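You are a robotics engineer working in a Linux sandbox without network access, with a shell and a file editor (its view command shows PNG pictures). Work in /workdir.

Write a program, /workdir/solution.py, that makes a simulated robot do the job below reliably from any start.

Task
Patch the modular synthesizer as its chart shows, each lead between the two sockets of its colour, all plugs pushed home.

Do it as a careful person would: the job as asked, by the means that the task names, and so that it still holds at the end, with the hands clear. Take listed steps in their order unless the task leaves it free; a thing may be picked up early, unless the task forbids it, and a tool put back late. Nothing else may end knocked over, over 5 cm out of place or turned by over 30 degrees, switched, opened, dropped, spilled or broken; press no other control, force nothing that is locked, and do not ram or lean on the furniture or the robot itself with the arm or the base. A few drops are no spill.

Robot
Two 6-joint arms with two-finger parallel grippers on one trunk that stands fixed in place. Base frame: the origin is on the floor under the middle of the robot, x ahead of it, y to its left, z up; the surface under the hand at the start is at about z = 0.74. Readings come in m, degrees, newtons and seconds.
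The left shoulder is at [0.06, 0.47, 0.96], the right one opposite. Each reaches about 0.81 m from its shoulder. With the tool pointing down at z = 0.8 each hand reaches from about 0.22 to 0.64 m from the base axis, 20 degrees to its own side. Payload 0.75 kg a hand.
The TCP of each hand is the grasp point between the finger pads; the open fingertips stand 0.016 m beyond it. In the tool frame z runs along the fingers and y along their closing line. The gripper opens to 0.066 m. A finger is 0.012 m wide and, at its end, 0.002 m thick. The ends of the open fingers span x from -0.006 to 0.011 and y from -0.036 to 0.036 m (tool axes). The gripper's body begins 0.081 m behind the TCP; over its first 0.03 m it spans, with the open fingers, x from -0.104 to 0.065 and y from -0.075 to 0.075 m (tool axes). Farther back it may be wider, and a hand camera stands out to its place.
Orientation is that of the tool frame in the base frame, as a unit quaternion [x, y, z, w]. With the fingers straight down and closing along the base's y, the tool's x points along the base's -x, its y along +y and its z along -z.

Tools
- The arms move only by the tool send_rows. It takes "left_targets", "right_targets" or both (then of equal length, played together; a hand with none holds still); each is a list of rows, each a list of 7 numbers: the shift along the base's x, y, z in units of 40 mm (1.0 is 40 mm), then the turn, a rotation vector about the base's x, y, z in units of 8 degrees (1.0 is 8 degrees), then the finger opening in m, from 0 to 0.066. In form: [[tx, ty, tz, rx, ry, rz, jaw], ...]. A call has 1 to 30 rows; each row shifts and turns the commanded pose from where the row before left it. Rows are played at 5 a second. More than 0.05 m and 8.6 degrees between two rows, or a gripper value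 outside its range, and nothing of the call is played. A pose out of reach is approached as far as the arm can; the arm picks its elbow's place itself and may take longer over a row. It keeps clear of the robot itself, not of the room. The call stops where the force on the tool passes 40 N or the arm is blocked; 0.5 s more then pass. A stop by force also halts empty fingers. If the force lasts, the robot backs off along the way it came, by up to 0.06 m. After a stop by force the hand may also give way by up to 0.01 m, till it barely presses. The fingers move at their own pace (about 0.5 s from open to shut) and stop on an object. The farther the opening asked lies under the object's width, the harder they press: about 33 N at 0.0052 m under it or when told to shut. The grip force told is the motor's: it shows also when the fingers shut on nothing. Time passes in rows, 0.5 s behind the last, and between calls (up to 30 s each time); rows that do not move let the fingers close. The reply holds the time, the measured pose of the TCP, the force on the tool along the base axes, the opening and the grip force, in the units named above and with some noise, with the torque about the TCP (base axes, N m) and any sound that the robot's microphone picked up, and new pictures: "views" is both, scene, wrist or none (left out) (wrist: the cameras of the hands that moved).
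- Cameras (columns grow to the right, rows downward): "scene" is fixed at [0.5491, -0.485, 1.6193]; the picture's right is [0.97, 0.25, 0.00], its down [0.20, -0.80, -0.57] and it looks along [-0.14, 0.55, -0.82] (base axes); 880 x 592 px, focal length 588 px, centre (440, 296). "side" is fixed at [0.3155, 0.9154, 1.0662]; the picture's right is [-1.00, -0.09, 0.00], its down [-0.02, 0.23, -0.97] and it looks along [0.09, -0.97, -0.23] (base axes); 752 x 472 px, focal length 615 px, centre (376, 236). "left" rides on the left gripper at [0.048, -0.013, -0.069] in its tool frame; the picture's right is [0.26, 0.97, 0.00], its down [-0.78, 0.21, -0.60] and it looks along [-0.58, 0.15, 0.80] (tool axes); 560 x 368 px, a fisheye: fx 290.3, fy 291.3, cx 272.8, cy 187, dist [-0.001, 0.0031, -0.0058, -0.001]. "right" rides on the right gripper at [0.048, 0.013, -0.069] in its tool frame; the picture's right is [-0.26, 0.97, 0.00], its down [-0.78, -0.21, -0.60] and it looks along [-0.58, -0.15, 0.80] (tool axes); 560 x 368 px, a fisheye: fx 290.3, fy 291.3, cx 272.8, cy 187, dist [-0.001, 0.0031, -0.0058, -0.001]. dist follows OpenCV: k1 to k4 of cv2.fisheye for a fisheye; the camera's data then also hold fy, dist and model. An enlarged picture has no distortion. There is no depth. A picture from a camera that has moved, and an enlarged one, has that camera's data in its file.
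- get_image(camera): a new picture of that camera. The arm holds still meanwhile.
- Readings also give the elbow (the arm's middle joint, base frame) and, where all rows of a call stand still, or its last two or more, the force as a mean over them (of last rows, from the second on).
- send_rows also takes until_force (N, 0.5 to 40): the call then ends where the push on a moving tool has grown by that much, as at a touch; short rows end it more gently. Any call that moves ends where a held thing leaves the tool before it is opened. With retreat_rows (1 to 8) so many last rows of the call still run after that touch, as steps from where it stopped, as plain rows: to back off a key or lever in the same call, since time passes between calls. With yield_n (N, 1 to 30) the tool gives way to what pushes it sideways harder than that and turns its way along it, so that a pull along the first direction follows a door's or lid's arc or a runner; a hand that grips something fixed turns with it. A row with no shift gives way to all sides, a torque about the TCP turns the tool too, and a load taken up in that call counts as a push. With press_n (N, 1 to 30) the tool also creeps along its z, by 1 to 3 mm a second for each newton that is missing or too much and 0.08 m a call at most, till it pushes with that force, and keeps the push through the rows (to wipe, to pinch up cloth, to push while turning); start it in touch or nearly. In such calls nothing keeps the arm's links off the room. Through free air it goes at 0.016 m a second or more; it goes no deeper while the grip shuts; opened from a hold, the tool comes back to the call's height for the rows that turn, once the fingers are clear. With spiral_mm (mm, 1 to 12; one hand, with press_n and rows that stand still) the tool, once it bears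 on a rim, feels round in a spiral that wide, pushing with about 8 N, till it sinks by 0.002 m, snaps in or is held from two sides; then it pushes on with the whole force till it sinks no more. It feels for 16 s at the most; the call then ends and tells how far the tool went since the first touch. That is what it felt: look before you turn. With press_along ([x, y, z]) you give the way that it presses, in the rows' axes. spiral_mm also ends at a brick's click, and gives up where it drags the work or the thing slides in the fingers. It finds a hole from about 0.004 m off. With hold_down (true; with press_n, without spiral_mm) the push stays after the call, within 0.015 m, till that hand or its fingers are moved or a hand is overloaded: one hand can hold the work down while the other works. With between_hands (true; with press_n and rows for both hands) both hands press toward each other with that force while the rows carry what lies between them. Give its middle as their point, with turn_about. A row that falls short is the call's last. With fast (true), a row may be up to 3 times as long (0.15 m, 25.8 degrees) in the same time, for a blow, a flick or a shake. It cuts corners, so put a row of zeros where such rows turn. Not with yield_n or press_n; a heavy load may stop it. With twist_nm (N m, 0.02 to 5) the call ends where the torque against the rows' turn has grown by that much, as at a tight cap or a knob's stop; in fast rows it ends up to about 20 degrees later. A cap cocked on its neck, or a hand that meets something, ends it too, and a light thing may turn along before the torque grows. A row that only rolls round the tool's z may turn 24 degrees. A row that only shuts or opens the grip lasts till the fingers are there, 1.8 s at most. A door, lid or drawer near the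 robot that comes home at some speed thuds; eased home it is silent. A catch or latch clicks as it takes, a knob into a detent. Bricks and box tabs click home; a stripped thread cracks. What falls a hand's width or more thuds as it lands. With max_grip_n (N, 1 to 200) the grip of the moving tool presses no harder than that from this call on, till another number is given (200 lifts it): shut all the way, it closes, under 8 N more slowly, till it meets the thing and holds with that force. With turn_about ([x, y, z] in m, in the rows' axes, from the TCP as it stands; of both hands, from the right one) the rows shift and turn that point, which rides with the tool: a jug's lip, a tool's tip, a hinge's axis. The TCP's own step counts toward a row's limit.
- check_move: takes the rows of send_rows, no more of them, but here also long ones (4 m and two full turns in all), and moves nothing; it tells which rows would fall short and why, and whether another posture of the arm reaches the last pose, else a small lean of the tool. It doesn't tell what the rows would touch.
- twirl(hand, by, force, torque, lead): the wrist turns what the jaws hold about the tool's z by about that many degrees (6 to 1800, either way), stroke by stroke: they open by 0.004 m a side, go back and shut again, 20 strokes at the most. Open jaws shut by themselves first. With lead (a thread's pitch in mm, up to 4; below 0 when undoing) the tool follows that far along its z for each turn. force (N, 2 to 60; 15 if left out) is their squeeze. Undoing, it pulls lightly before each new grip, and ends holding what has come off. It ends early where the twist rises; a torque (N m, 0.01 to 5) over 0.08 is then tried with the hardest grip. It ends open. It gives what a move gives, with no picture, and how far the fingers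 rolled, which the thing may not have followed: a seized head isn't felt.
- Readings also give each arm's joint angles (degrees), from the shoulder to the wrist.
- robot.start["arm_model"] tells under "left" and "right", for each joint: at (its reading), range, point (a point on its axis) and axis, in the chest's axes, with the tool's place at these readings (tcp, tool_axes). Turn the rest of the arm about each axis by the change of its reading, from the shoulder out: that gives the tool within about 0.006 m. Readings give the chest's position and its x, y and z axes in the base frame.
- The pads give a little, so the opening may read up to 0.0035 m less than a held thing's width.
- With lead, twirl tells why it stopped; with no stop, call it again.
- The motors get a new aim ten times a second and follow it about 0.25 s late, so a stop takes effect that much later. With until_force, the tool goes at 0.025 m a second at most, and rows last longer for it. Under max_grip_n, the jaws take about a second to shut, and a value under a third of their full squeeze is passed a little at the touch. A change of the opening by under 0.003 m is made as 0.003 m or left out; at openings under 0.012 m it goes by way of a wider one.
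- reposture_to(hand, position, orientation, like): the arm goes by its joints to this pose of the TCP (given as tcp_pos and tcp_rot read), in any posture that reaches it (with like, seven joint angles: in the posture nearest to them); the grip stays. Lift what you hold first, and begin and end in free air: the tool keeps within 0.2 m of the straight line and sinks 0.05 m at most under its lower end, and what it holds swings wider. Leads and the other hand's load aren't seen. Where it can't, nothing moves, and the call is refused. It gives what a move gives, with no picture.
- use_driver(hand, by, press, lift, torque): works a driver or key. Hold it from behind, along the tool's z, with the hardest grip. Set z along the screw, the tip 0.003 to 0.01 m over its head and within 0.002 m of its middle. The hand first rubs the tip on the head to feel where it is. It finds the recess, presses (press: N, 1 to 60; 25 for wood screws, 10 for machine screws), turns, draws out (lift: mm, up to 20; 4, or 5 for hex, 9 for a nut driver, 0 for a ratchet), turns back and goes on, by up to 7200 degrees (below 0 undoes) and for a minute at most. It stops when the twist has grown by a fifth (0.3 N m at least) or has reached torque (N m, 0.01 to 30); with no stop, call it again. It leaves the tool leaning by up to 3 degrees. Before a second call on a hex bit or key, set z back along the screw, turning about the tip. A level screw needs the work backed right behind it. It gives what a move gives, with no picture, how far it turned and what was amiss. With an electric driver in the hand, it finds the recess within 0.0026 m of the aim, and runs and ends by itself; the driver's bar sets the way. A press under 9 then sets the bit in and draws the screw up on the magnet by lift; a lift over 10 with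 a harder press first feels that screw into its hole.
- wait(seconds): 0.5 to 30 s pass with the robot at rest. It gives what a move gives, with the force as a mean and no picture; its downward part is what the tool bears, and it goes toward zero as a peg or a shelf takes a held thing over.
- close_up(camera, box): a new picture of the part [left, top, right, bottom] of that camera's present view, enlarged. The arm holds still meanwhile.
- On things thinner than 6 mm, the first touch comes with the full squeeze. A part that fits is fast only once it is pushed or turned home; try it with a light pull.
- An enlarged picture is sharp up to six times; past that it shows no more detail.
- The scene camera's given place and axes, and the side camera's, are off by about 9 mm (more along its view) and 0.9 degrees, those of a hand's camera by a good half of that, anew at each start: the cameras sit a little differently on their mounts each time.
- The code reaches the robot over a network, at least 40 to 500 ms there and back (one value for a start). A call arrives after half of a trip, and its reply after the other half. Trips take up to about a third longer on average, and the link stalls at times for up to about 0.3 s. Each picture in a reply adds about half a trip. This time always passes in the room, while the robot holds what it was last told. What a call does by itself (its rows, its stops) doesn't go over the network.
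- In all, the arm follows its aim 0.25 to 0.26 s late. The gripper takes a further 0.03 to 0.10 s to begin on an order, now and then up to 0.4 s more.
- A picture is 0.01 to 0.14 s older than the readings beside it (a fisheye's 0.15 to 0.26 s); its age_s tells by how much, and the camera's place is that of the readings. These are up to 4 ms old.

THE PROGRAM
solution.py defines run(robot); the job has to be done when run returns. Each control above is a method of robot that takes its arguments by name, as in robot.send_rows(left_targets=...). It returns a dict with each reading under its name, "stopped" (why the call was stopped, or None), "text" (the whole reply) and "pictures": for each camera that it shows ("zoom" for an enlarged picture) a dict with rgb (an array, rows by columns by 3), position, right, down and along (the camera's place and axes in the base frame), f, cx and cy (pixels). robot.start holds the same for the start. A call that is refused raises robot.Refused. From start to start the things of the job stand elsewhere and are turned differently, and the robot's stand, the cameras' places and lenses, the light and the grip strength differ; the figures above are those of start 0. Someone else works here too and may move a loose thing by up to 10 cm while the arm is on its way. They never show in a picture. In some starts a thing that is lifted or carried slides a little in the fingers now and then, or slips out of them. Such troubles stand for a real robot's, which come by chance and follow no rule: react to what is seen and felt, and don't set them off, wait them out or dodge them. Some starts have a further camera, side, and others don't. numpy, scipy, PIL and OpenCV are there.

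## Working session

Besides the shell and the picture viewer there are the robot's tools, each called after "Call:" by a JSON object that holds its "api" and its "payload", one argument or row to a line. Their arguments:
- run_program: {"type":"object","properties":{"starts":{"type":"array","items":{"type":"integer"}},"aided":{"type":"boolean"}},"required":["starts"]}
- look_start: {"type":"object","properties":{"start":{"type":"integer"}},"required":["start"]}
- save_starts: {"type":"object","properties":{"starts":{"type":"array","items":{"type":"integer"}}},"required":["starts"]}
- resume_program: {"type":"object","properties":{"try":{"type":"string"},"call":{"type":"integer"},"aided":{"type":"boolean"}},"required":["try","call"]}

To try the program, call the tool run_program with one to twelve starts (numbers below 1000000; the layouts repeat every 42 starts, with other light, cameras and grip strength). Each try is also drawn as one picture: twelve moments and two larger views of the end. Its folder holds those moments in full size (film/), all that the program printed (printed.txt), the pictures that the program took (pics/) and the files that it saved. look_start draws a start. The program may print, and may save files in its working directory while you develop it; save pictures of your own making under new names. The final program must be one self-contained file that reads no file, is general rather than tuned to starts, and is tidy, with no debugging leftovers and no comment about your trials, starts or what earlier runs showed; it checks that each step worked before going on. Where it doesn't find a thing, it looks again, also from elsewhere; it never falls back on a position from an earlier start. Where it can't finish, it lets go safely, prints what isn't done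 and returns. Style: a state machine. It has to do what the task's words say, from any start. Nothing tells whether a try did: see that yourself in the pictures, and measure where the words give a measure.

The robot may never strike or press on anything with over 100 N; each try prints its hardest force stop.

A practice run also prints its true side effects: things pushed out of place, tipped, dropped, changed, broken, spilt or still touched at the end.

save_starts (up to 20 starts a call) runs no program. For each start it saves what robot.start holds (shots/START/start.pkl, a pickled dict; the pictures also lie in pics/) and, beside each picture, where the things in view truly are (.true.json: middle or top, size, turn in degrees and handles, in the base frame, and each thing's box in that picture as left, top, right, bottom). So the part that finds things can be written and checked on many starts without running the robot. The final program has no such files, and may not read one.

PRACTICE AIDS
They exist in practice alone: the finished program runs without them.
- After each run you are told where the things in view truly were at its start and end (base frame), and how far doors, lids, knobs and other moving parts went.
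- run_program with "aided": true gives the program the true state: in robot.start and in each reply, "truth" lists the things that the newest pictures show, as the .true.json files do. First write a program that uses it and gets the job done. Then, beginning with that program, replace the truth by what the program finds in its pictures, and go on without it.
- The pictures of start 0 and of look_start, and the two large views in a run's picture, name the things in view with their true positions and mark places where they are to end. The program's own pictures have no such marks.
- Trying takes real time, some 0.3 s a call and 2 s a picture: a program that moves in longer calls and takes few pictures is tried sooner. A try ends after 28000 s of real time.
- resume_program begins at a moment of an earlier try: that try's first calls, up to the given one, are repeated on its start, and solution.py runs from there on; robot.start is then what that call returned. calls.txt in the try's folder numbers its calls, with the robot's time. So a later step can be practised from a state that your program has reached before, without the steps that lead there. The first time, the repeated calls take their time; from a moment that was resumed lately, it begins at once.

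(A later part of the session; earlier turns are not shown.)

Call:
{"api": "run_program", "payload": {
  "starts": [22,23,24,25,26,27,28,29,21,16,49,50]
}}

```text
start 22: the program ran to its end; ended at 1932 s after 1058 calls; force stops 2, the hardest at 40 N; side effects: sy blue a is still touched; sy blue b is still touched; picture: runs/033_start22/film.png
truly, at the start (base frame, m): red synthesizer lead middle [0.345, 0.121, 0.743]; red synthesizer plug middle [0.29, 0.036, 0.747], turned -9.0 degrees; red synthesizer plug middle [0.326, 0.019, 0.747], turned 143.0 degrees; yellow synthesizer lead middle [0.312, -0.396, 0.743]; yellow synthesizer plug middle [0.355, -0.304, 0.747], turned 90.0 degrees; yellow synthesizer plug middle [0.387, -0.328, 0.747], turned 19.0 degrees; blue synthesizer lead middle [0.447, 0.232, 0.743]; blue synthesizer plug middle [0.385, 0.15, 0.747], turned -14.0 degrees; blue synthesizer plug middle [0.421, 0.133, 0.747], turned 109.0 degrees; white synthesizer lead middle [0.469, -0.427, 0.743]; white synthesizer plug middle [0.456, -0.326, 0.747], turned 122.0 degrees; white synthesizer plug middle [0.496, -0.329, 0.747], turned 51.0 degrees; purple synthesizer lead middle [0.512, 0.245, 0.743]; purple synthesizer plug middle [0.493, 0.145, 0.747], turned 73.0 degrees; purple synthesizer plug middle [0.533, 0.145, 0.747], turned 162.0 degrees; orange synthesizer lead middle [0.595, -0.434, 0.743]
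truly, at the end (base frame, m): red synthesizer lead middle [0.504, -0.014, 0.896]; red synthesizer plug middle [0.461, -0.015, 0.821], turned 45.0 degrees; red synthesizer plug middle [0.513, 0.038, 0.821], turned -135.0 degrees; yellow synthesizer lead middle [0.454, -0.002, 0.914]; yellow synthesizer plug middle [0.409, -0.015, 0.821], turned 27.0 degrees; yellow synthesizer plug middle [0.461, 0.039, 0.821], turned -19.0 degrees; blue synthesizer lead middle [0.46, -0.125, 0.983]; blue synthesizer plug middle [0.4, -0.054, 0.902], turned 167.0 degrees; blue synthesizer plug middle [0.462, -0.269, 1.002], turned 176.0 degrees; white synthesizer lead middle [0.474, -0.087, 0.849]; white synthesizer plug middle [0.46, -0.123, 0.821], turned 142.0 degrees; white synthesizer plug middle [0.512, -0.016, 0.821], turned 114.0 degrees; purple synthesizer lead middle [0.464, -0.094, 0.859]; purple synthesizer plug middle [0.408, -0.123, 0.821], turned 124.0 degrees; purple synthesizer plug middle [0.512, -0.07, 0.821], turned 144.0 degrees; orange synthesizer lead middle [0.422, -0.13, 0.853]
push_home: the plug has not snapped home
find_hole: stopped in row 4 (right hand): the force on the tool passed its limit at 40 N
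catch: the right hand cannot reach its aim
catch: the right hand cannot reach its aim
catch: the left hand does not get at the barrel
catch: the left hand missed the barrel
catch: the left hand does not get at the barrel
catch: the left hand does not get at the barrel
pick: stopped in row 3 (right hand): the force on the tool passed its limit at 40 N
catch: the left hand does not get at the barrel
find_hole: the pin does not find the hole
find_hole: the pin does not find the hole
seated 12 setbacks 12

start 23: the program ran to its end; ended at 880 s after 489 calls; force stops 0; side effects: none; picture: runs/033_start23/film.png
truly, at the start (base frame, m): red synthesizer lead middle [0.3, 0.312, 0.743]; red synthesizer plug middle [0.296, 0.21, 0.747], turned 44.0 degrees; red synthesizer plug middle [0.335, 0.216, 0.747], turned 161.0 degrees; yellow synthesizer lead middle [0.356, -0.35, 0.743]; yellow synthesizer plug middle [0.298, -0.266, 0.747], turned 150.0 degrees; yellow synthesizer plug middle [0.334, -0.25, 0.747], turned 79.0 degrees; blue synthesizer lead middle [0.421, 0.315, 0.743]; blue synthesizer plug middle [0.392, 0.217, 0.747], turned 30.0 degrees; blue synthesizer plug middle [0.431, 0.213, 0.747], turned 147.0 degrees; white synthesizer lead middle [0.429, -0.374, 0.743]; white synthesizer plug middle [0.419, -0.272, 0.747], turned 121.0 degrees; white synthesizer plug middle [0.459, -0.276, 0.747], turned 50.0 degrees; purple synthesizer lead middle [0.496, 0.314, 0.743]; purple synthesizer plug middle [0.494, 0.212, 0.747], turned 46.0 degrees; purple synthesizer plug middle [0.534, 0.219, 0.747], turned 163.0 degrees; orange synthesizer lead middle [0.534, -0.339, 0.743]
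truly, at the end (base frame, m): red synthesizer lead middle [0.3, 0.312, 0.743]; red synthesizer plug middle [0.296, 0.21, 0.747], turned 44.0 degrees; red synthesizer plug middle [0.335, 0.216, 0.747], turned 161.0 degrees; yellow synthesizer lead middle [0.356, -0.35, 0.743]; yellow synthesizer plug middle [0.298, -0.266, 0.747], turned 150.0 degrees; yellow synthesizer plug middle [0.334, -0.25, 0.747], turned 79.0 degrees; blue synthesizer lead middle [0.421, 0.315, 0.743]; blue synthesizer plug middle [0.392, 0.217, 0.747], turned 30.0 degrees; blue synthesizer plug middle [0.431, 0.213, 0.747], turned 147.0 degrees; white synthesizer lead middle [0.456, -0.044, 0.873]; white synthesizer plug middle [0.39, -0.079, 0.821], turned 39.0 degrees; white synthesizer plug middle [0.448, 0.026, 0.821], turned -97.0 degrees; purple synthesizer lead middle [0.395, -0.056, 0.907]; purple synthesizer plug middle [0.339, -0.076, 0.821], turned 98.0 degrees; purple synthesizer plug middle [0.445, -0.028, 0.821], turned 135.0 degrees; orange synthesizer lead middle [0.534, -0.339, 0.743]
catch: the left hand does not get at the barrel
catch: the left hand does not get at the barrel
push_home: the right hand cannot reach its aim
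push_home: the right hand cannot reach its aim
push_home: the right hand cannot reach its aim
push_home: the right hand cannot reach its aim
push_home: the right hand cannot reach its aim
push_home: the right hand cannot reach its aim
push_home: the right hand cannot reach its aim
push_home: the right hand cannot reach its aim
push_home: the right hand cannot reach its aim
push_home: the right hand cannot reach its aim
seated 5 setbacks 12

start 24: the program ran to its end; ended at 1662 s after 966 calls; force stops 0; side effects: none; picture: runs/033_start24/film.png
truly, at the start (base frame, m): red synthesizer lead middle [0.322, 0.31, 0.743]; red synthesizer plug middle [0.281, 0.217, 0.747], turned 23.0 degrees; red synthesizer plug middle [0.32, 0.209, 0.747], turned 140.0 degrees; yellow synthesizer lead middle [0.362, -0.391, 0.743]; yellow synthesizer plug middle [0.342, -0.291, 0.747], turned 125.0 degrees; yellow synthesizer plug middle [0.382, -0.291, 0.747], turned 56.0 degrees; blue synthesizer lead middle [0.395, 0.308, 0.743]; blue synthesizer plug middle [0.395, 0.206, 0.747], turned 47.0 degrees; blue synthesizer plug middle [0.434, 0.214, 0.747], turned 164.0 degrees; white synthesizer lead middle [0.433, -0.392, 0.743]; white synthesizer plug middle [0.421, -0.291, 0.747], turned 122.0 degrees; white synthesizer plug middle [0.461, -0.294, 0.747], turned 51.0 degrees; purple synthesizer lead middle [0.49, 0.331, 0.743]; purple synthesizer plug middle [0.48, 0.229, 0.747], turned 41.0 degrees; purple synthesizer plug middle [0.52, 0.233, 0.747], turned 158.0 degrees; orange synthesizer lead middle [0.58, -0.385, 0.743]
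truly, at the end (base frame, m): red synthesizer lead middle [0.492, 0.035, 0.906]; red synthesizer plug middle [0.49, 0.072, 0.821], turned 86.0 degrees; red synthesizer plug middle [0.442, 0.014, 0.821], turned 7.0 degrees; yellow synthesizer lead middle [0.408, 0.064, 0.9]; yellow synthesizer plug middle [0.438, 0.068, 0.821], turned -124.0 degrees; yellow synthesizer plug middle [0.39, 0.01, 0.821], turned 82.0 degrees; blue synthesizer lead middle [0.409, 0.015, 0.91]; blue synthesizer plug middle [0.395, -0.044, 0.821], turned 119.0 degrees; blue synthesizer plug middle [0.386, 0.064, 0.821], turned -10.0 degrees; white synthesizer lead middle [0.481, -0.045, 0.91]; white synthesizer plug middle [0.494, 0.018, 0.821], turned 71.0 degrees; white synthesizer plug middle [0.451, -0.094, 0.821], turned -105.0 degrees; purple synthesizer lead middle [0.443, -0.08, 0.861]; purple synthesizer plug middle [0.399, -0.098, 0.821], turned -20.0 degrees; purple synthesizer plug middle [0.498, -0.036, 0.821], turned 72.0 degrees; orange synthesizer lead middle [0.444, -0.109, 0.907]
push_home: the plug has not snapped home
push_home: the plug has not snapped home
catch: the right hand missed the barrel
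catch: the left hand does not get at the barrel
catch: the left hand cannot reach its aim
catch: the left hand missed the barrel
catch: the left hand does not get at the barrel
All leads are patched.
seated 14 setbacks 7

start 25: the program ran to its end; ended at 1542 s after 890 calls; force stops 0; side effects: none; picture: runs/033_start25/film.png
truly, at the start (base frame, m): red synthesizer lead middle [0.323, 0.314, 0.747]; red synthesizer plug middle [0.281, 0.225, 0.749], turned 176.0 degrees; red synthesizer plug middle [0.324, 0.218, 0.747], turned -174.0 degrees; yellow synthesizer lead middle [0.339, -0.382, 0.743]; yellow synthesizer plug middle [0.329, -0.28, 0.747], turned 120.0 degrees; yellow synthesizer plug middle [0.369, -0.284, 0.747], turned 50.0 degrees; blue synthesizer lead middle [0.413, 0.272, 0.743]; blue synthesizer plug middle [0.404, 0.171, 0.747], turned 146.0 degrees; blue synthesizer plug middle [0.443, 0.174, 0.747], turned 54.0 degrees; white synthesizer lead middle [0.423, -0.357, 0.743]; white synthesizer plug middle [0.444, -0.257, 0.747], turned 103.0 degrees; white synthesizer plug middle [0.48, -0.273, 0.747], turned 32.0 degrees; purple synthesizer lead middle [0.523, 0.266, 0.743]; purple synthesizer plug middle [0.5, 0.167, 0.747], turned 34.0 degrees; purple synthesizer plug middle [0.54, 0.166, 0.747], turned 151.0 degrees; orange synthesizer lead middle [0.556, -0.38, 0.743]
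truly, at the end (base frame, m): red synthesizer lead middle [0.439, 0.022, 0.904]; red synthesizer plug middle [0.407, 0.017, 0.821], turned -138.0 degrees; red synthesizer plug middle [0.463, 0.067, 0.821], turned -129.0 degrees; yellow synthesizer lead middle [0.414, 0.036, 0.901]; yellow synthesizer plug middle [0.355, 0.021, 0.821], turned 57.0 degrees; yellow synthesizer plug middle [0.411, 0.071, 0.821], turned -17.0 degrees; blue synthesizer lead middle [0.346, 0.012, 0.915]; blue synthesizer plug middle [0.351, -0.033, 0.821], turned 18.0 degrees; blue synthesizer plug middle [0.359, 0.075, 0.821], turned 59.0 degrees; white synthesizer lead middle [0.467, -0.059, 0.867]; white synthesizer plug middle [0.4, -0.091, 0.821], turned 36.0 degrees; white synthesizer plug middle [0.459, 0.013, 0.821], turned -114.0 degrees; purple synthesizer lead middle [0.391, -0.045, 0.856]; purple synthesizer plug middle [0.348, -0.087, 0.821], turned -13.0 degrees; purple synthesizer plug middle [0.455, -0.041, 0.821], turned 115.0 degrees; orange synthesizer lead middle [0.359, -0.086, 0.86]
hand_over: the left hand does not get at the barrel
find_hole: the right hand cannot reach its aim
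pick: the yellow plug is not where it was expected
insert: the plug has shifted in the fingers
catch: the left hand cannot reach its aim
All leads are patched.
seated 14 setbacks 5

start 26: the program ran to its end; ended at 1786 s after 999 calls; force stops 0; side effects: sy blue b is still touched; sy blue lead is still touched; picture: runs/033_start26/film.png
truly, at the start (base frame, m): red synthesizer lead middle [0.339, 0.192, 0.743]; red synthesizer plug middle [0.314, 0.093, 0.747], turned 32.0 degrees; red synthesizer plug middle [0.354, 0.091, 0.747], turned 149.0 degrees; yellow synthesizer lead middle [0.277, -0.448, 0.743]; yellow synthesizer plug middle [0.298, -0.348, 0.747], turned 18.0 degrees; yellow synthesizer plug middle [0.335, -0.363, 0.747], turned 7.0 degrees; blue synthesizer lead middle [0.445, 0.234, 0.743]; blue synthesizer plug middle [0.41, 0.138, 0.747], turned 27.0 degrees; blue synthesizer plug middle [0.449, 0.132, 0.747], turned 144.0 degrees; white synthesizer lead middle [0.505, -0.479, 0.743]; white synthesizer plug middle [0.445, -0.397, 0.747], turned 151.0 degrees; white synthesizer plug middle [0.481, -0.38, 0.747], turned 80.0 degrees; purple synthesizer lead middle [0.519, 0.191, 0.743]; purple synthesizer plug middle [0.489, 0.094, 0.747], turned 30.0 degrees; purple synthesizer plug middle [0.528, 0.089, 0.747], turned 146.0 degrees; orange synthesizer lead middle [0.606, -0.418, 0.743]
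truly, at the end (base frame, m): red synthesizer lead middle [0.461, -0.066, 0.894]; red synthesizer plug middle [0.467, -0.009, 0.821], turned 26.0 degrees; red synthesizer plug middle [0.414, -0.062, 0.821], turned -119.0 degrees; yellow synthesizer lead middle [0.404, -0.046, 0.915]; yellow synthesizer plug middle [0.362, -0.06, 0.822], turned 30.0 degrees; yellow synthesizer plug middle [0.415, -0.008, 0.821], turned 2.0 degrees; blue synthesizer lead middle [0.333, 0.061, 1.188]; blue synthesizer plug middle [0.316, 0.066, 1.029], turned 113.0 degrees; blue synthesizer plug middle [0.251, 0.038, 1.3], turned 91.0 degrees; white synthesizer lead middle [0.413, -0.109, 0.862]; white synthesizer plug middle [0.411, -0.17, 0.821], turned -114.0 degrees; white synthesizer plug middle [0.466, -0.063, 0.821], turned 51.0 degrees; purple synthesizer lead middle [0.417, -0.162, 0.855]; purple synthesizer plug middle [0.464, -0.118, 0.821], turned -178.0 degrees; purple synthesizer plug middle [0.359, -0.168, 0.821], turned 65.0 degrees; orange synthesizer lead middle [0.412, -0.178, 0.903]
catch: the right hand does not get at the barrel
catch: the hanging plug is out of sight
catch: the right hand does not get at the barrel
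catch: the right hand does not get at the barrel
catch: the right hand does not get at the barrel
catch: the left hand missed the barrel
find_hole: the left hand cannot reach its aim
catch: the left hand missed the barrel
catch: the left hand does not get at the barrel
catch: the left hand missed the barrel
catch: the left hand does not get at the barrel
catch: the right hand does not get at the barrel
seated 12 setbacks 12

start 27: the program ran to its end; ended at 1646 s after 874 calls; force stops 0; side effects: none; picture: runs/033_start27/film.png
truly, at the start (base frame, m): red synthesizer lead middle [0.222, 0.298, 0.743]; red synthesizer plug middle [0.189, 0.201, 0.747], turned 28.0 degrees; red synthesizer plug middle [0.228, 0.196, 0.747], turned 145.0 degrees; yellow synthesizer lead middle [0.257, -0.352, 0.743]; yellow synthesizer plug middle [0.234, -0.252, 0.747], turned 128.0 degrees; yellow synthesizer plug middle [0.274, -0.251, 0.747], turned 57.0 degrees; blue synthesizer lead middle [0.317, 0.288, 0.743]; blue synthesizer plug middle [0.298, 0.187, 0.747], turned 36.0 degrees; blue synthesizer plug middle [0.338, 0.188, 0.747], turned 153.0 degrees; white synthesizer lead middle [0.384, -0.385, 0.743]; white synthesizer plug middle [0.345, -0.29, 0.747], turned 137.0 degrees; white synthesizer plug middle [0.385, -0.283, 0.747], turned 67.0 degrees; purple synthesizer lead middle [0.404, 0.306, 0.743]; purple synthesizer plug middle [0.383, 0.207, 0.747], turned 35.0 degrees; purple synthesizer plug middle [0.422, 0.206, 0.747], turned 151.0 degrees; orange synthesizer lead middle [0.45, -0.342, 0.743]
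truly, at the end (base frame, m): red synthesizer lead middle [0.413, 0.048, 0.916]; red synthesizer plug middle [0.432, 0.085, 0.821], turned 44.0 degrees; red synthesizer plug middle [0.376, 0.035, 0.821], turned 30.0 degrees; yellow synthesizer lead middle [0.511, -0.291, 0.743]; yellow synthesizer plug middle [0.44, -0.39, 0.747], turned 147.0 degrees; yellow synthesizer plug middle [0.412, -0.275, 0.747], turned -56.0 degrees; blue synthesizer lead middle [0.317, 0.288, 0.743]; blue synthesizer plug middle [0.298, 0.187, 0.747], turned 11.0 degrees; blue synthesizer plug middle [0.338, 0.188, 0.747], turned 152.0 degrees; white synthesizer lead middle [0.43, -0.039, 0.856]; white synthesizer plug middle [0.368, -0.073, 0.821], turned 40.0 degrees; white synthesizer plug middle [0.428, 0.031, 0.821], turned -96.0 degrees; purple synthesizer lead middle [0.348, -0.034, 0.854]; purple synthesizer plug middle [0.317, -0.069, 0.821], turned -66.0 degrees; purple synthesizer plug middle [0.424, -0.023, 0.821], turned -167.0 degrees; orange synthesizer lead middle [0.368, -0.075, 0.908]
catch: the right hand does not get at the barrel
catch: the left hand missed the barrel
catch: the left hand missed the barrel
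catch: the left hand missed the barrel
catch: the left hand does not get at the barrel
catch: the left hand does not get at the barrel
catch: the left hand does not get at the barrel
catch: the left hand does not get at the barrel
catch: the left hand does not get at the barrel
catch: the left hand does not get at the barrel
catch: the left hand does not get at the barrel
pick: the yellow plug is not where it was expected
seated 10 setbacks 12

start 28: the program ran to its end; ended at 1800 s after 986 calls; force stops 0; side effects: none; picture: runs/033_start28/film.png
truly, at the start (base frame, m): red synthesizer lead middle [0.226, 0.323, 0.743]; red synthesizer plug middle [0.236, 0.222, 0.747], turned 62.0 degrees; red synthesizer plug middle [0.274, 0.234, 0.747], turned 174.0 degrees; yellow synthesizer lead middle [0.234, -0.306, 0.743]; yellow synthesizer plug middle [0.236, -0.204, 0.747], turned 114.0 degrees; yellow synthesizer plug middle [0.275, -0.213, 0.747], turned 43.0 degrees; blue synthesizer lead middle [0.355, 0.344, 0.743]; blue synthesizer plug middle [0.35, 0.242, 0.747], turned 44.0 degrees; blue synthesizer plug middle [0.389, 0.248, 0.747], turned 161.0 degrees; white synthesizer lead middle [0.37, -0.299, 0.743]; white synthesizer plug middle [0.369, -0.197, 0.747], turned 116.0 degrees; white synthesizer plug middle [0.408, -0.205, 0.747], turned 45.0 degrees; purple synthesizer lead middle [0.425, 0.353, 0.743]; purple synthesizer plug middle [0.436, 0.252, 0.747], turned 53.0 degrees; purple synthesizer plug middle [0.474, 0.263, 0.747], turned 169.0 degrees; orange synthesizer lead middle [0.49, -0.299, 0.743]
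truly, at the end (base frame, m): red synthesizer lead middle [0.423, 0.099, 0.92]; red synthesizer plug middle [0.442, 0.133, 0.821], turned -125.0 degrees; red synthesizer plug middle [0.394, 0.075, 0.821], turned 42.0 degrees; yellow synthesizer lead middle [0.384, 0.092, 0.916]; yellow synthesizer plug middle [0.342, 0.071, 0.821], turned 48.0 degrees; yellow synthesizer plug middle [0.39, 0.129, 0.821], turned 22.0 degrees; blue synthesizer lead middle [0.356, 0.071, 0.914]; blue synthesizer plug middle [0.347, 0.017, 0.821], turned 122.0 degrees; blue synthesizer plug middle [0.338, 0.125, 0.821], turned 47.0 degrees; white synthesizer lead middle [0.395, 0.031, 0.852]; white synthesizer plug middle [0.446, 0.079, 0.821], turned -85.0 degrees; white synthesizer plug middle [0.403, -0.033, 0.821], turned 31.0 degrees; purple synthesizer lead middle [0.388, 0.013, 0.857]; purple synthesizer plug middle [0.351, -0.037, 0.821], turned 155.0 degrees; purple synthesizer plug middle [0.45, 0.025, 0.821], turned 119.0 degrees; orange synthesizer lead middle [0.4, -0.043, 0.908]
find_hole: the left hand cannot reach its aim
insert: the plug has shifted in the fingers
hand_back: the left hand missed the pin
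catch: the left hand does not get at the barrel
catch: the left hand does not get at the barrel
catch: the left hand missed the barrel
catch: the left hand missed the barrel
catch: the hanging plug cannot be seen
catch: the hanging plug cannot be seen
All leads are patched.
seated 14 setbacks 9

start 29: the program ran to its end; ended at 1445 s after 854 calls; force stops 0; side effects: sy yellow b is still touched; sy yellow lead is still touched; picture: runs/033_start29/film.png
truly, at the start (base frame, m): red synthesizer lead middle [0.303, 0.315, 0.743]; red synthesizer plug middle [0.279, 0.215, 0.747], turned 33.0 degrees; red synthesizer plug middle [0.319, 0.214, 0.747], turned 150.0 degrees; yellow synthesizer lead middle [0.341, -0.383, 0.743]; yellow synthesizer plug middle [0.353, -0.282, 0.747], turned 108.0 degrees; yellow synthesizer plug middle [0.391, -0.294, 0.747], turned 38.0 degrees; blue synthesizer lead middle [0.446, 0.315, 0.745]; blue synthesizer plug middle [0.403, 0.222, 0.747], turned 165.0 degrees; blue synthesizer plug middle [0.435, 0.215, 0.747], turned 166.0 degrees; white synthesizer lead middle [0.484, -0.353, 0.743]; white synthesizer plug middle [0.444, -0.259, 0.747], turned 138.0 degrees; white synthesizer plug middle [0.483, -0.251, 0.747], turned 68.0 degrees; purple synthesizer lead middle [0.454, 0.296, 0.747]; purple synthesizer plug middle [0.471, 0.202, 0.75], turned -140.0 degrees; purple synthesizer plug middle [0.497, 0.205, 0.747], turned -149.0 degrees; orange synthesizer lead middle [0.621, -0.358, 0.743]
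truly, at the end (base frame, m): red synthesizer lead middle [0.47, 0.051, 0.92]; red synthesizer plug middle [0.448, 0.024, 0.825], turned 55.0 degrees; red synthesizer plug middle [0.497, 0.082, 0.821], turned 22.0 degrees; yellow synthesizer lead middle [0.349, 0.091, 1.125]; yellow synthesizer plug middle [0.345, 0.083, 0.97], turned 45.0 degrees; yellow synthesizer plug middle [0.258, 0.116, 1.209], turned 88.0 degrees; blue synthesizer lead middle [0.481, 0.284, 0.743]; blue synthesizer plug middle [0.402, 0.22, 0.747], turned -23.0 degrees; blue synthesizer plug middle [0.422, 0.205, 0.747], turned -32.0 degrees; white synthesizer lead middle [0.457, -0.006, 0.852]; white synthesizer plug middle [0.5, 0.027, 0.821], turned -110.0 degrees; white synthesizer plug middle [0.455, -0.083, 0.821], turned 71.0 degrees; purple synthesizer lead middle [0.444, -0.037, 0.856]; purple synthesizer plug middle [0.503, -0.027, 0.821], turned -94.0 degrees; purple synthesizer plug middle [0.403, -0.086, 0.821], turned 155.0 degrees; orange synthesizer lead middle [0.438, -0.088, 0.911]
pick: the left hand does not get at the barrel
catch: the right hand cannot reach its aim
catch: the left hand does not get at the barrel
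catch: the left hand missed the barrel
push_home: the plug has not snapped home
push_home: the plug has not snapped home
push_home: the plug has not snapped home
push_home: the plug has not snapped home
push_home: the plug has not snapped home
catch: the plug sits askew in the fingers
catch: the left hand does not get at the barrel
catch: the left hand does not get at the barrel
seated 10 setbacks 12

start 21: the program ran to its end; ended at 1730 s after 895 calls; force stops 1, the hardest at 40 N; side effects: none; picture: runs/033_start21/film.png
truly, at the start (base frame, m): red synthesizer lead middle [0.275, 0.356, 0.743]; red synthesizer plug middle [0.243, 0.259, 0.747], turned 29.0 degrees; red synthesizer plug middle [0.282, 0.254, 0.747], turned 145.0 degrees; yellow synthesizer lead middle [0.264, -0.318, 0.743]; yellow synthesizer plug middle [0.253, -0.217, 0.747], turned 121.0 degrees; yellow synthesizer plug middle [0.293, -0.22, 0.747], turned 51.0 degrees; blue synthesizer lead middle [0.376, 0.359, 0.743]; blue synthesizer plug middle [0.36, 0.258, 0.747], turned 38.0 degrees; blue synthesizer plug middle [0.4, 0.26, 0.747], turned 155.0 degrees; white synthesizer lead middle [0.346, -0.282, 0.743]; white synthesizer plug middle [0.361, -0.181, 0.747], turned 107.0 degrees; white synthesizer plug middle [0.398, -0.194, 0.747], turned 36.0 degrees; purple synthesizer lead middle [0.477, 0.352, 0.743]; purple synthesizer plug middle [0.443, 0.256, 0.747], turned 27.0 degrees; purple synthesizer plug middle [0.483, 0.25, 0.747], turned 144.0 degrees; orange synthesizer lead middle [0.507, -0.292, 0.743]
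truly, at the end (base frame, m): red synthesizer lead middle [0.381, 0.088, 0.915]; red synthesizer plug middle [0.347, 0.073, 0.821], turned 46.0 degrees; red synthesizer plug middle [0.397, 0.128, 0.821], turned -12.0 degrees; yellow synthesizer lead middle [0.353, 0.086, 0.9]; yellow synthesizer plug middle [0.295, 0.072, 0.821], turned 56.0 degrees; yellow synthesizer plug middle [0.345, 0.127, 0.821], turned 17.0 degrees; blue synthesizer lead middle [0.315, 0.069, 0.909]; blue synthesizer plug middle [0.296, 0.018, 0.821], turned 82.0 degrees; blue synthesizer plug middle [0.293, 0.126, 0.821], turned 46.0 degrees; white synthesizer lead middle [0.358, 0.015, 0.912]; white synthesizer plug middle [0.399, 0.074, 0.821], turned -140.0 degrees; white synthesizer plug middle [0.349, -0.035, 0.825], turned 71.0 degrees; purple synthesizer lead middle [0.337, 0.003, 0.908]; purple synthesizer plug middle [0.297, -0.036, 0.821], turned -22.0 degrees; purple synthesizer plug middle [0.4, 0.02, 0.821], turned 94.0 degrees; orange synthesizer lead middle [0.35, -0.021, 0.898]
insert: stopped in row 2 (left hand): the force on the tool passed its limit at 40 N
pick: the pink plug is not where it was expected
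catch: the left hand does not get at the barrel
catch: the left hand does not get at the barrel
All leads are patched.
seated 14 setbacks 4

start 16: the program ran to its end; ended at 1310 s after 632 calls; force stops 0; side effects: none; picture: runs/033_start16/film.png
truly, at the start (base frame, m): red synthesizer lead middle [0.372, 0.283, 0.743]; red synthesizer plug middle [0.336, 0.188, 0.747], turned 26.0 degrees; red synthesizer plug middle [0.375, 0.181, 0.747], turned 143.0 degrees; yellow synthesizer lead middle [0.447, -0.337, 0.743]; yellow synthesizer plug middle [0.41, -0.242, 0.747], turned 137.0 degrees; yellow synthesizer plug middle [0.449, -0.235, 0.747], turned 65.0 degrees; blue synthesizer lead middle [0.439, 0.369, 0.743]; blue synthesizer plug middle [0.429, 0.268, 0.747], turned 41.0 degrees; blue synthesizer plug middle [0.469, 0.272, 0.747], turned 158.0 degrees; white synthesizer lead middle [0.513, -0.295, 0.743]; white synthesizer plug middle [0.493, -0.195, 0.747], turned 145.0 degrees; white synthesizer plug middle [0.533, -0.195, 0.747], turned 36.0 degrees; purple synthesizer lead middle [0.517, 0.383, 0.743]; purple synthesizer plug middle [0.517, 0.281, 0.747], turned 47.0 degrees; purple synthesizer plug middle [0.556, 0.289, 0.747], turned 164.0 degrees; orange synthesizer lead middle [0.572, -0.32, 0.743]
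truly, at the end (base frame, m): red synthesizer lead middle [0.372, 0.283, 0.743]; red synthesizer plug middle [0.336, 0.188, 0.747], turned 26.0 degrees; red synthesizer plug middle [0.375, 0.181, 0.747], turned 143.0 degrees; yellow synthesizer lead middle [0.448, -0.337, 0.743]; yellow synthesizer plug middle [0.418, -0.241, 0.747], turned 177.0 degrees; yellow synthesizer plug middle [0.449, -0.235, 0.747], turned 63.0 degrees; blue synthesizer lead middle [0.439, 0.369, 0.743]; blue synthesizer plug middle [0.429, 0.268, 0.747], turned 41.0 degrees; blue synthesizer plug middle [0.469, 0.272, 0.747], turned 158.0 degrees; white synthesizer lead middle [0.509, 0.001, 0.902]; white synthesizer plug middle [0.544, 0.064, 0.821], turned 61.0 degrees; white synthesizer plug middle [0.498, -0.046, 0.821], turned 160.0 degrees; purple synthesizer lead middle [0.487, -0.072, 0.855]; purple synthesizer plug middle [0.399, -0.055, 0.772], turned -128.0 degrees; purple synthesizer plug middle [0.537, -0.152, 0.773], turned -144.0 degrees; orange synthesizer lead middle [0.437, -0.028, 0.884]
catch: the left hand does not get at the barrel
catch: the left hand cannot reach its aim
catch: the left hand does not get at the barrel
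catch: the left hand does not get at the barrel
insert: the left hand did not arrive
pick: the purple plug is not where it was expected
pick: the purple plug is not where it was expected
pick: the purple lead is nowhere to be seen
pick: the purple plug is not where it was expected
pick: the purple plug is not where it was expected
pick: the purple plug is not where it was expected
pick: the purple plug is not where it was expected
seated 6 setbacks 12

start 49: the program ran to its end; ended at 1627 s after 986 calls; force stops 0; side effects: none; picture: runs/033_start49/film.png
truly, at the start (base frame, m): red synthesizer lead middle [0.257, 0.303, 0.743]; red synthesizer plug middle [0.298, 0.21, 0.747], turned -146.0 degrees; red synthesizer plug middle [0.33, 0.233, 0.747], turned -146.0 degrees; yellow synthesizer lead middle [0.287, -0.292, 0.743]; yellow synthesizer plug middle [0.284, -0.19, 0.747], turned 117.0 degrees; yellow synthesizer plug middle [0.324, -0.197, 0.747], turned 46.0 degrees; blue synthesizer lead middle [0.411, 0.344, 0.743]; blue synthesizer plug middle [0.391, 0.244, 0.747], turned 35.0 degrees; blue synthesizer plug middle [0.431, 0.244, 0.747], turned 152.0 degrees; white synthesizer lead middle [0.461, -0.301, 0.743]; white synthesizer plug middle [0.427, -0.205, 0.747], turned 134.0 degrees; white synthesizer plug middle [0.467, -0.199, 0.747], turned 64.0 degrees; purple synthesizer lead middle [0.498, 0.37, 0.743]; purple synthesizer plug middle [0.478, 0.27, 0.747], turned 36.0 degrees; purple synthesizer plug middle [0.518, 0.27, 0.747], turned 153.0 degrees; orange synthesizer lead middle [0.529, -0.32, 0.743]
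truly, at the end (base frame, m): red synthesizer lead middle [0.519, 0.088, 0.856]; red synthesizer plug middle [0.497, 0.081, 0.821], turned 64.0 degrees; red synthesizer plug middle [0.556, 0.127, 0.821], turned 65.0 degrees; yellow synthesizer lead middle [0.487, 0.128, 0.85]; yellow synthesizer plug middle [0.504, 0.134, 0.821], turned 16.0 degrees; yellow synthesizer plug middle [0.445, 0.088, 0.822], turned 94.0 degrees; blue synthesizer lead middle [0.41, 0.08, 0.879]; blue synthesizer plug middle [0.452, 0.141, 0.821], turned -3.0 degrees; blue synthesizer plug middle [0.438, 0.034, 0.822], turned 113.0 degrees; white synthesizer lead middle [0.497, 0.021, 0.891]; white synthesizer plug middle [0.549, 0.074, 0.821], turned -108.0 degrees; white synthesizer plug middle [0.483, -0.027, 0.821], turned 51.0 degrees; purple synthesizer lead middle [0.504, -0.024, 0.888]; purple synthesizer plug middle [0.541, 0.02, 0.821], turned 61.0 degrees; purple synthesizer plug middle [0.431, -0.02, 0.821], turned 99.0 degrees; orange synthesizer lead middle [0.483, -0.042, 0.9]
find_hole: the pin does not find the hole
catch: the hanging plug cannot be seen
push_home: the plug has not snapped home
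push_home: the plug has not snapped home
push_home: the plug has not snapped home
push_home: the plug has not snapped home
push_home: the plug has not snapped home
All leads are patched.
seated 14 setbacks 7

start 50: the program ran to its end; ended at 1773 s after 1005 calls; force stops 1, the hardest at 40 N; side effects: none; picture: runs/033_start50/film.png
truly, at the start (base frame, m): red synthesizer lead middle [0.259, 0.141, 0.743]; red synthesizer plug middle [0.249, 0.04, 0.747], turned 41.0 degrees; red synthesizer plug middle [0.289, 0.044, 0.747], turned 158.0 degrees; yellow synthesizer lead middle [0.346, -0.435, 0.743]; yellow synthesizer plug middle [0.297, -0.346, 0.747], turned 144.0 degrees; yellow synthesizer plug middle [0.336, -0.334, 0.747], turned 73.0 degrees; blue synthesizer lead middle [0.334, 0.257, 0.743]; blue synthesizer plug middle [0.316, 0.156, 0.747], turned 37.0 degrees; blue synthesizer plug middle [0.356, 0.157, 0.747], turned 154.0 degrees; white synthesizer lead middle [0.429, -0.405, 0.743]; white synthesizer plug middle [0.403, -0.306, 0.747], turned 130.0 degrees; white synthesizer plug middle [0.443, -0.304, 0.747], turned 59.0 degrees; purple synthesizer lead middle [0.482, 0.248, 0.743]; purple synthesizer plug middle [0.433, 0.159, 0.747], turned 18.0 degrees; purple synthesizer plug middle [0.471, 0.147, 0.747], turned 135.0 degrees; orange synthesizer lead middle [0.49, -0.39, 0.743]
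truly, at the end (base frame, m): red synthesizer lead middle [0.401, -0.011, 0.862]; red synthesizer plug middle [0.457, 0.035, 0.821], turned -45.0 degrees; red synthesizer plug middle [0.41, -0.023, 0.821], turned 117.0 degrees; yellow synthesizer lead middle [0.373, 0.01, 0.918]; yellow synthesizer plug middle [0.406, 0.031, 0.821], turned -137.0 degrees; yellow synthesizer plug middle [0.358, -0.027, 0.821], turned 104.0 degrees; blue synthesizer lead middle [0.359, -0.031, 0.917]; blue synthesizer plug middle [0.363, -0.081, 0.821], turned 93.0 degrees; blue synthesizer plug middle [0.353, 0.027, 0.821], turned -45.0 degrees; white synthesizer lead middle [0.426, -0.071, 0.856]; white synthesizer plug middle [0.419, -0.131, 0.821], turned -100.0 degrees; white synthesizer plug middle [0.462, -0.019, 0.821], turned 82.0 degrees; purple synthesizer lead middle [0.414, -0.127, 0.848]; purple synthesizer plug middle [0.466, -0.073, 0.821], turned 123.0 degrees; purple synthesizer plug middle [0.367, -0.135, 0.821], turned -87.0 degrees; orange synthesizer lead middle [0.41, -0.14, 0.901]
catch: the plug sits askew in the fingers
catch: the right hand does not get at the barrel
catch: the right hand missed the barrel
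catch: the right hand missed the barrel
catch: the right hand does not get at the barrel
find_hole: the plug slipped out of the right hand
pick: stopped in row 3 (left hand): the force on the tool passed its limit at 40 N
pick: the right hand cannot reach its aim
All leads are patched.
seated 14 setbacks 8
```

```bash
cd /workdir && cat t54.py && python3 t54.py 033 2>&1 | tail -150 | cut -c1-150
```

```text
import glob,re,sys,numpy as np,collections
R=[]
for f in sorted(glob.glob('runs/028*/notes.txt')+glob.glob('runs/032*/notes.txt')):
    for blk in re.split(r'\n(?=\d+ )',open(f).read()):
        h=blk.split('\n')[0].split()
        if h[1]!='catch': continue
        m=re.search(r'catch \S+ \[.*?\] \[(.*?)\] (\S+) (\S+)',blk); o=re.search(r'(\d+) hanging off by \[(.*?)\] \[(.*?)\]',blk)
        T=[np.array(t.split(),float) for t in re.findall(r'take 0.0 \[(.*?)\]',blk)]
        if not o or not T: continue
        ax=np.array(o[3].split(),float); hd=np.radians(float(m[2])); fw=np.array([np.cos(hd),np.sin(hd),0]); lf=np.array([-np.sin(hd),np.cos(hd),0])
        side=1 if 'left' in blk else -1
        R.append((18-side*np.degrees(ax@lf),float(m[3])+np.degrees(ax@fw),max([np.linalg.norm(t) for t in T[1:]],default=0),'!!' in blk,side))
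R=np.array(R)
print('rows: lean from vertical, cols: cant from vertical; entries: worst later miss, * = fail')
for lo,hi in((15,24),(24,28),(28,31),(31,34),(34,38),(38,50)):
    print(lo,hi,end=' ')
    for a,b in((10,14),(14,17),(17,20),(20,22.5),(22.5,27)):
        S=R[(R[:,1]>=lo)&(R[:,1]<hi)&(R[:,0]>=a)&(R[:,0]<b)]
        print('|',' '.join(f"{s[2]:.0f}{'*' if s[3] else ''}" for s in S).ljust(34),end='')
    print()
rows: lean from vertical, cols: cant from vertical; entries: worst later miss, * = fail
15 24 | 4 1 3 2                           | 0 0                               | 1 0 2 0 1 3                       | 8* 7* 0                           
24 28 | 5 10* 4 2 14* 4 8* 13* 14* 0 2    | 1 0 2 2 0 1 3 0 1 3               | 0 0 2 0 3                         | 0 5 5 3 2 1 1 2                   
28 31 | 3 2 4 2 5 0 2 2                   | 9*                                | 8* 4                              | 10* 11* 11* 11* 0                 
31 34 | 1 2 1 1 1 2 0 1 0 1 1 3 0 0       | 6 3 2 1                           | 0 15*                             | 2 0 18* 18* 8*                    
34 38 | 5* 5 2 0                          | 0 2 1 0 1 0 2                     | 2 2 0 0 2                         | 2 6*                              
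38 50 | 2 1                               | 1                                 | 4 0                               |                                   
```

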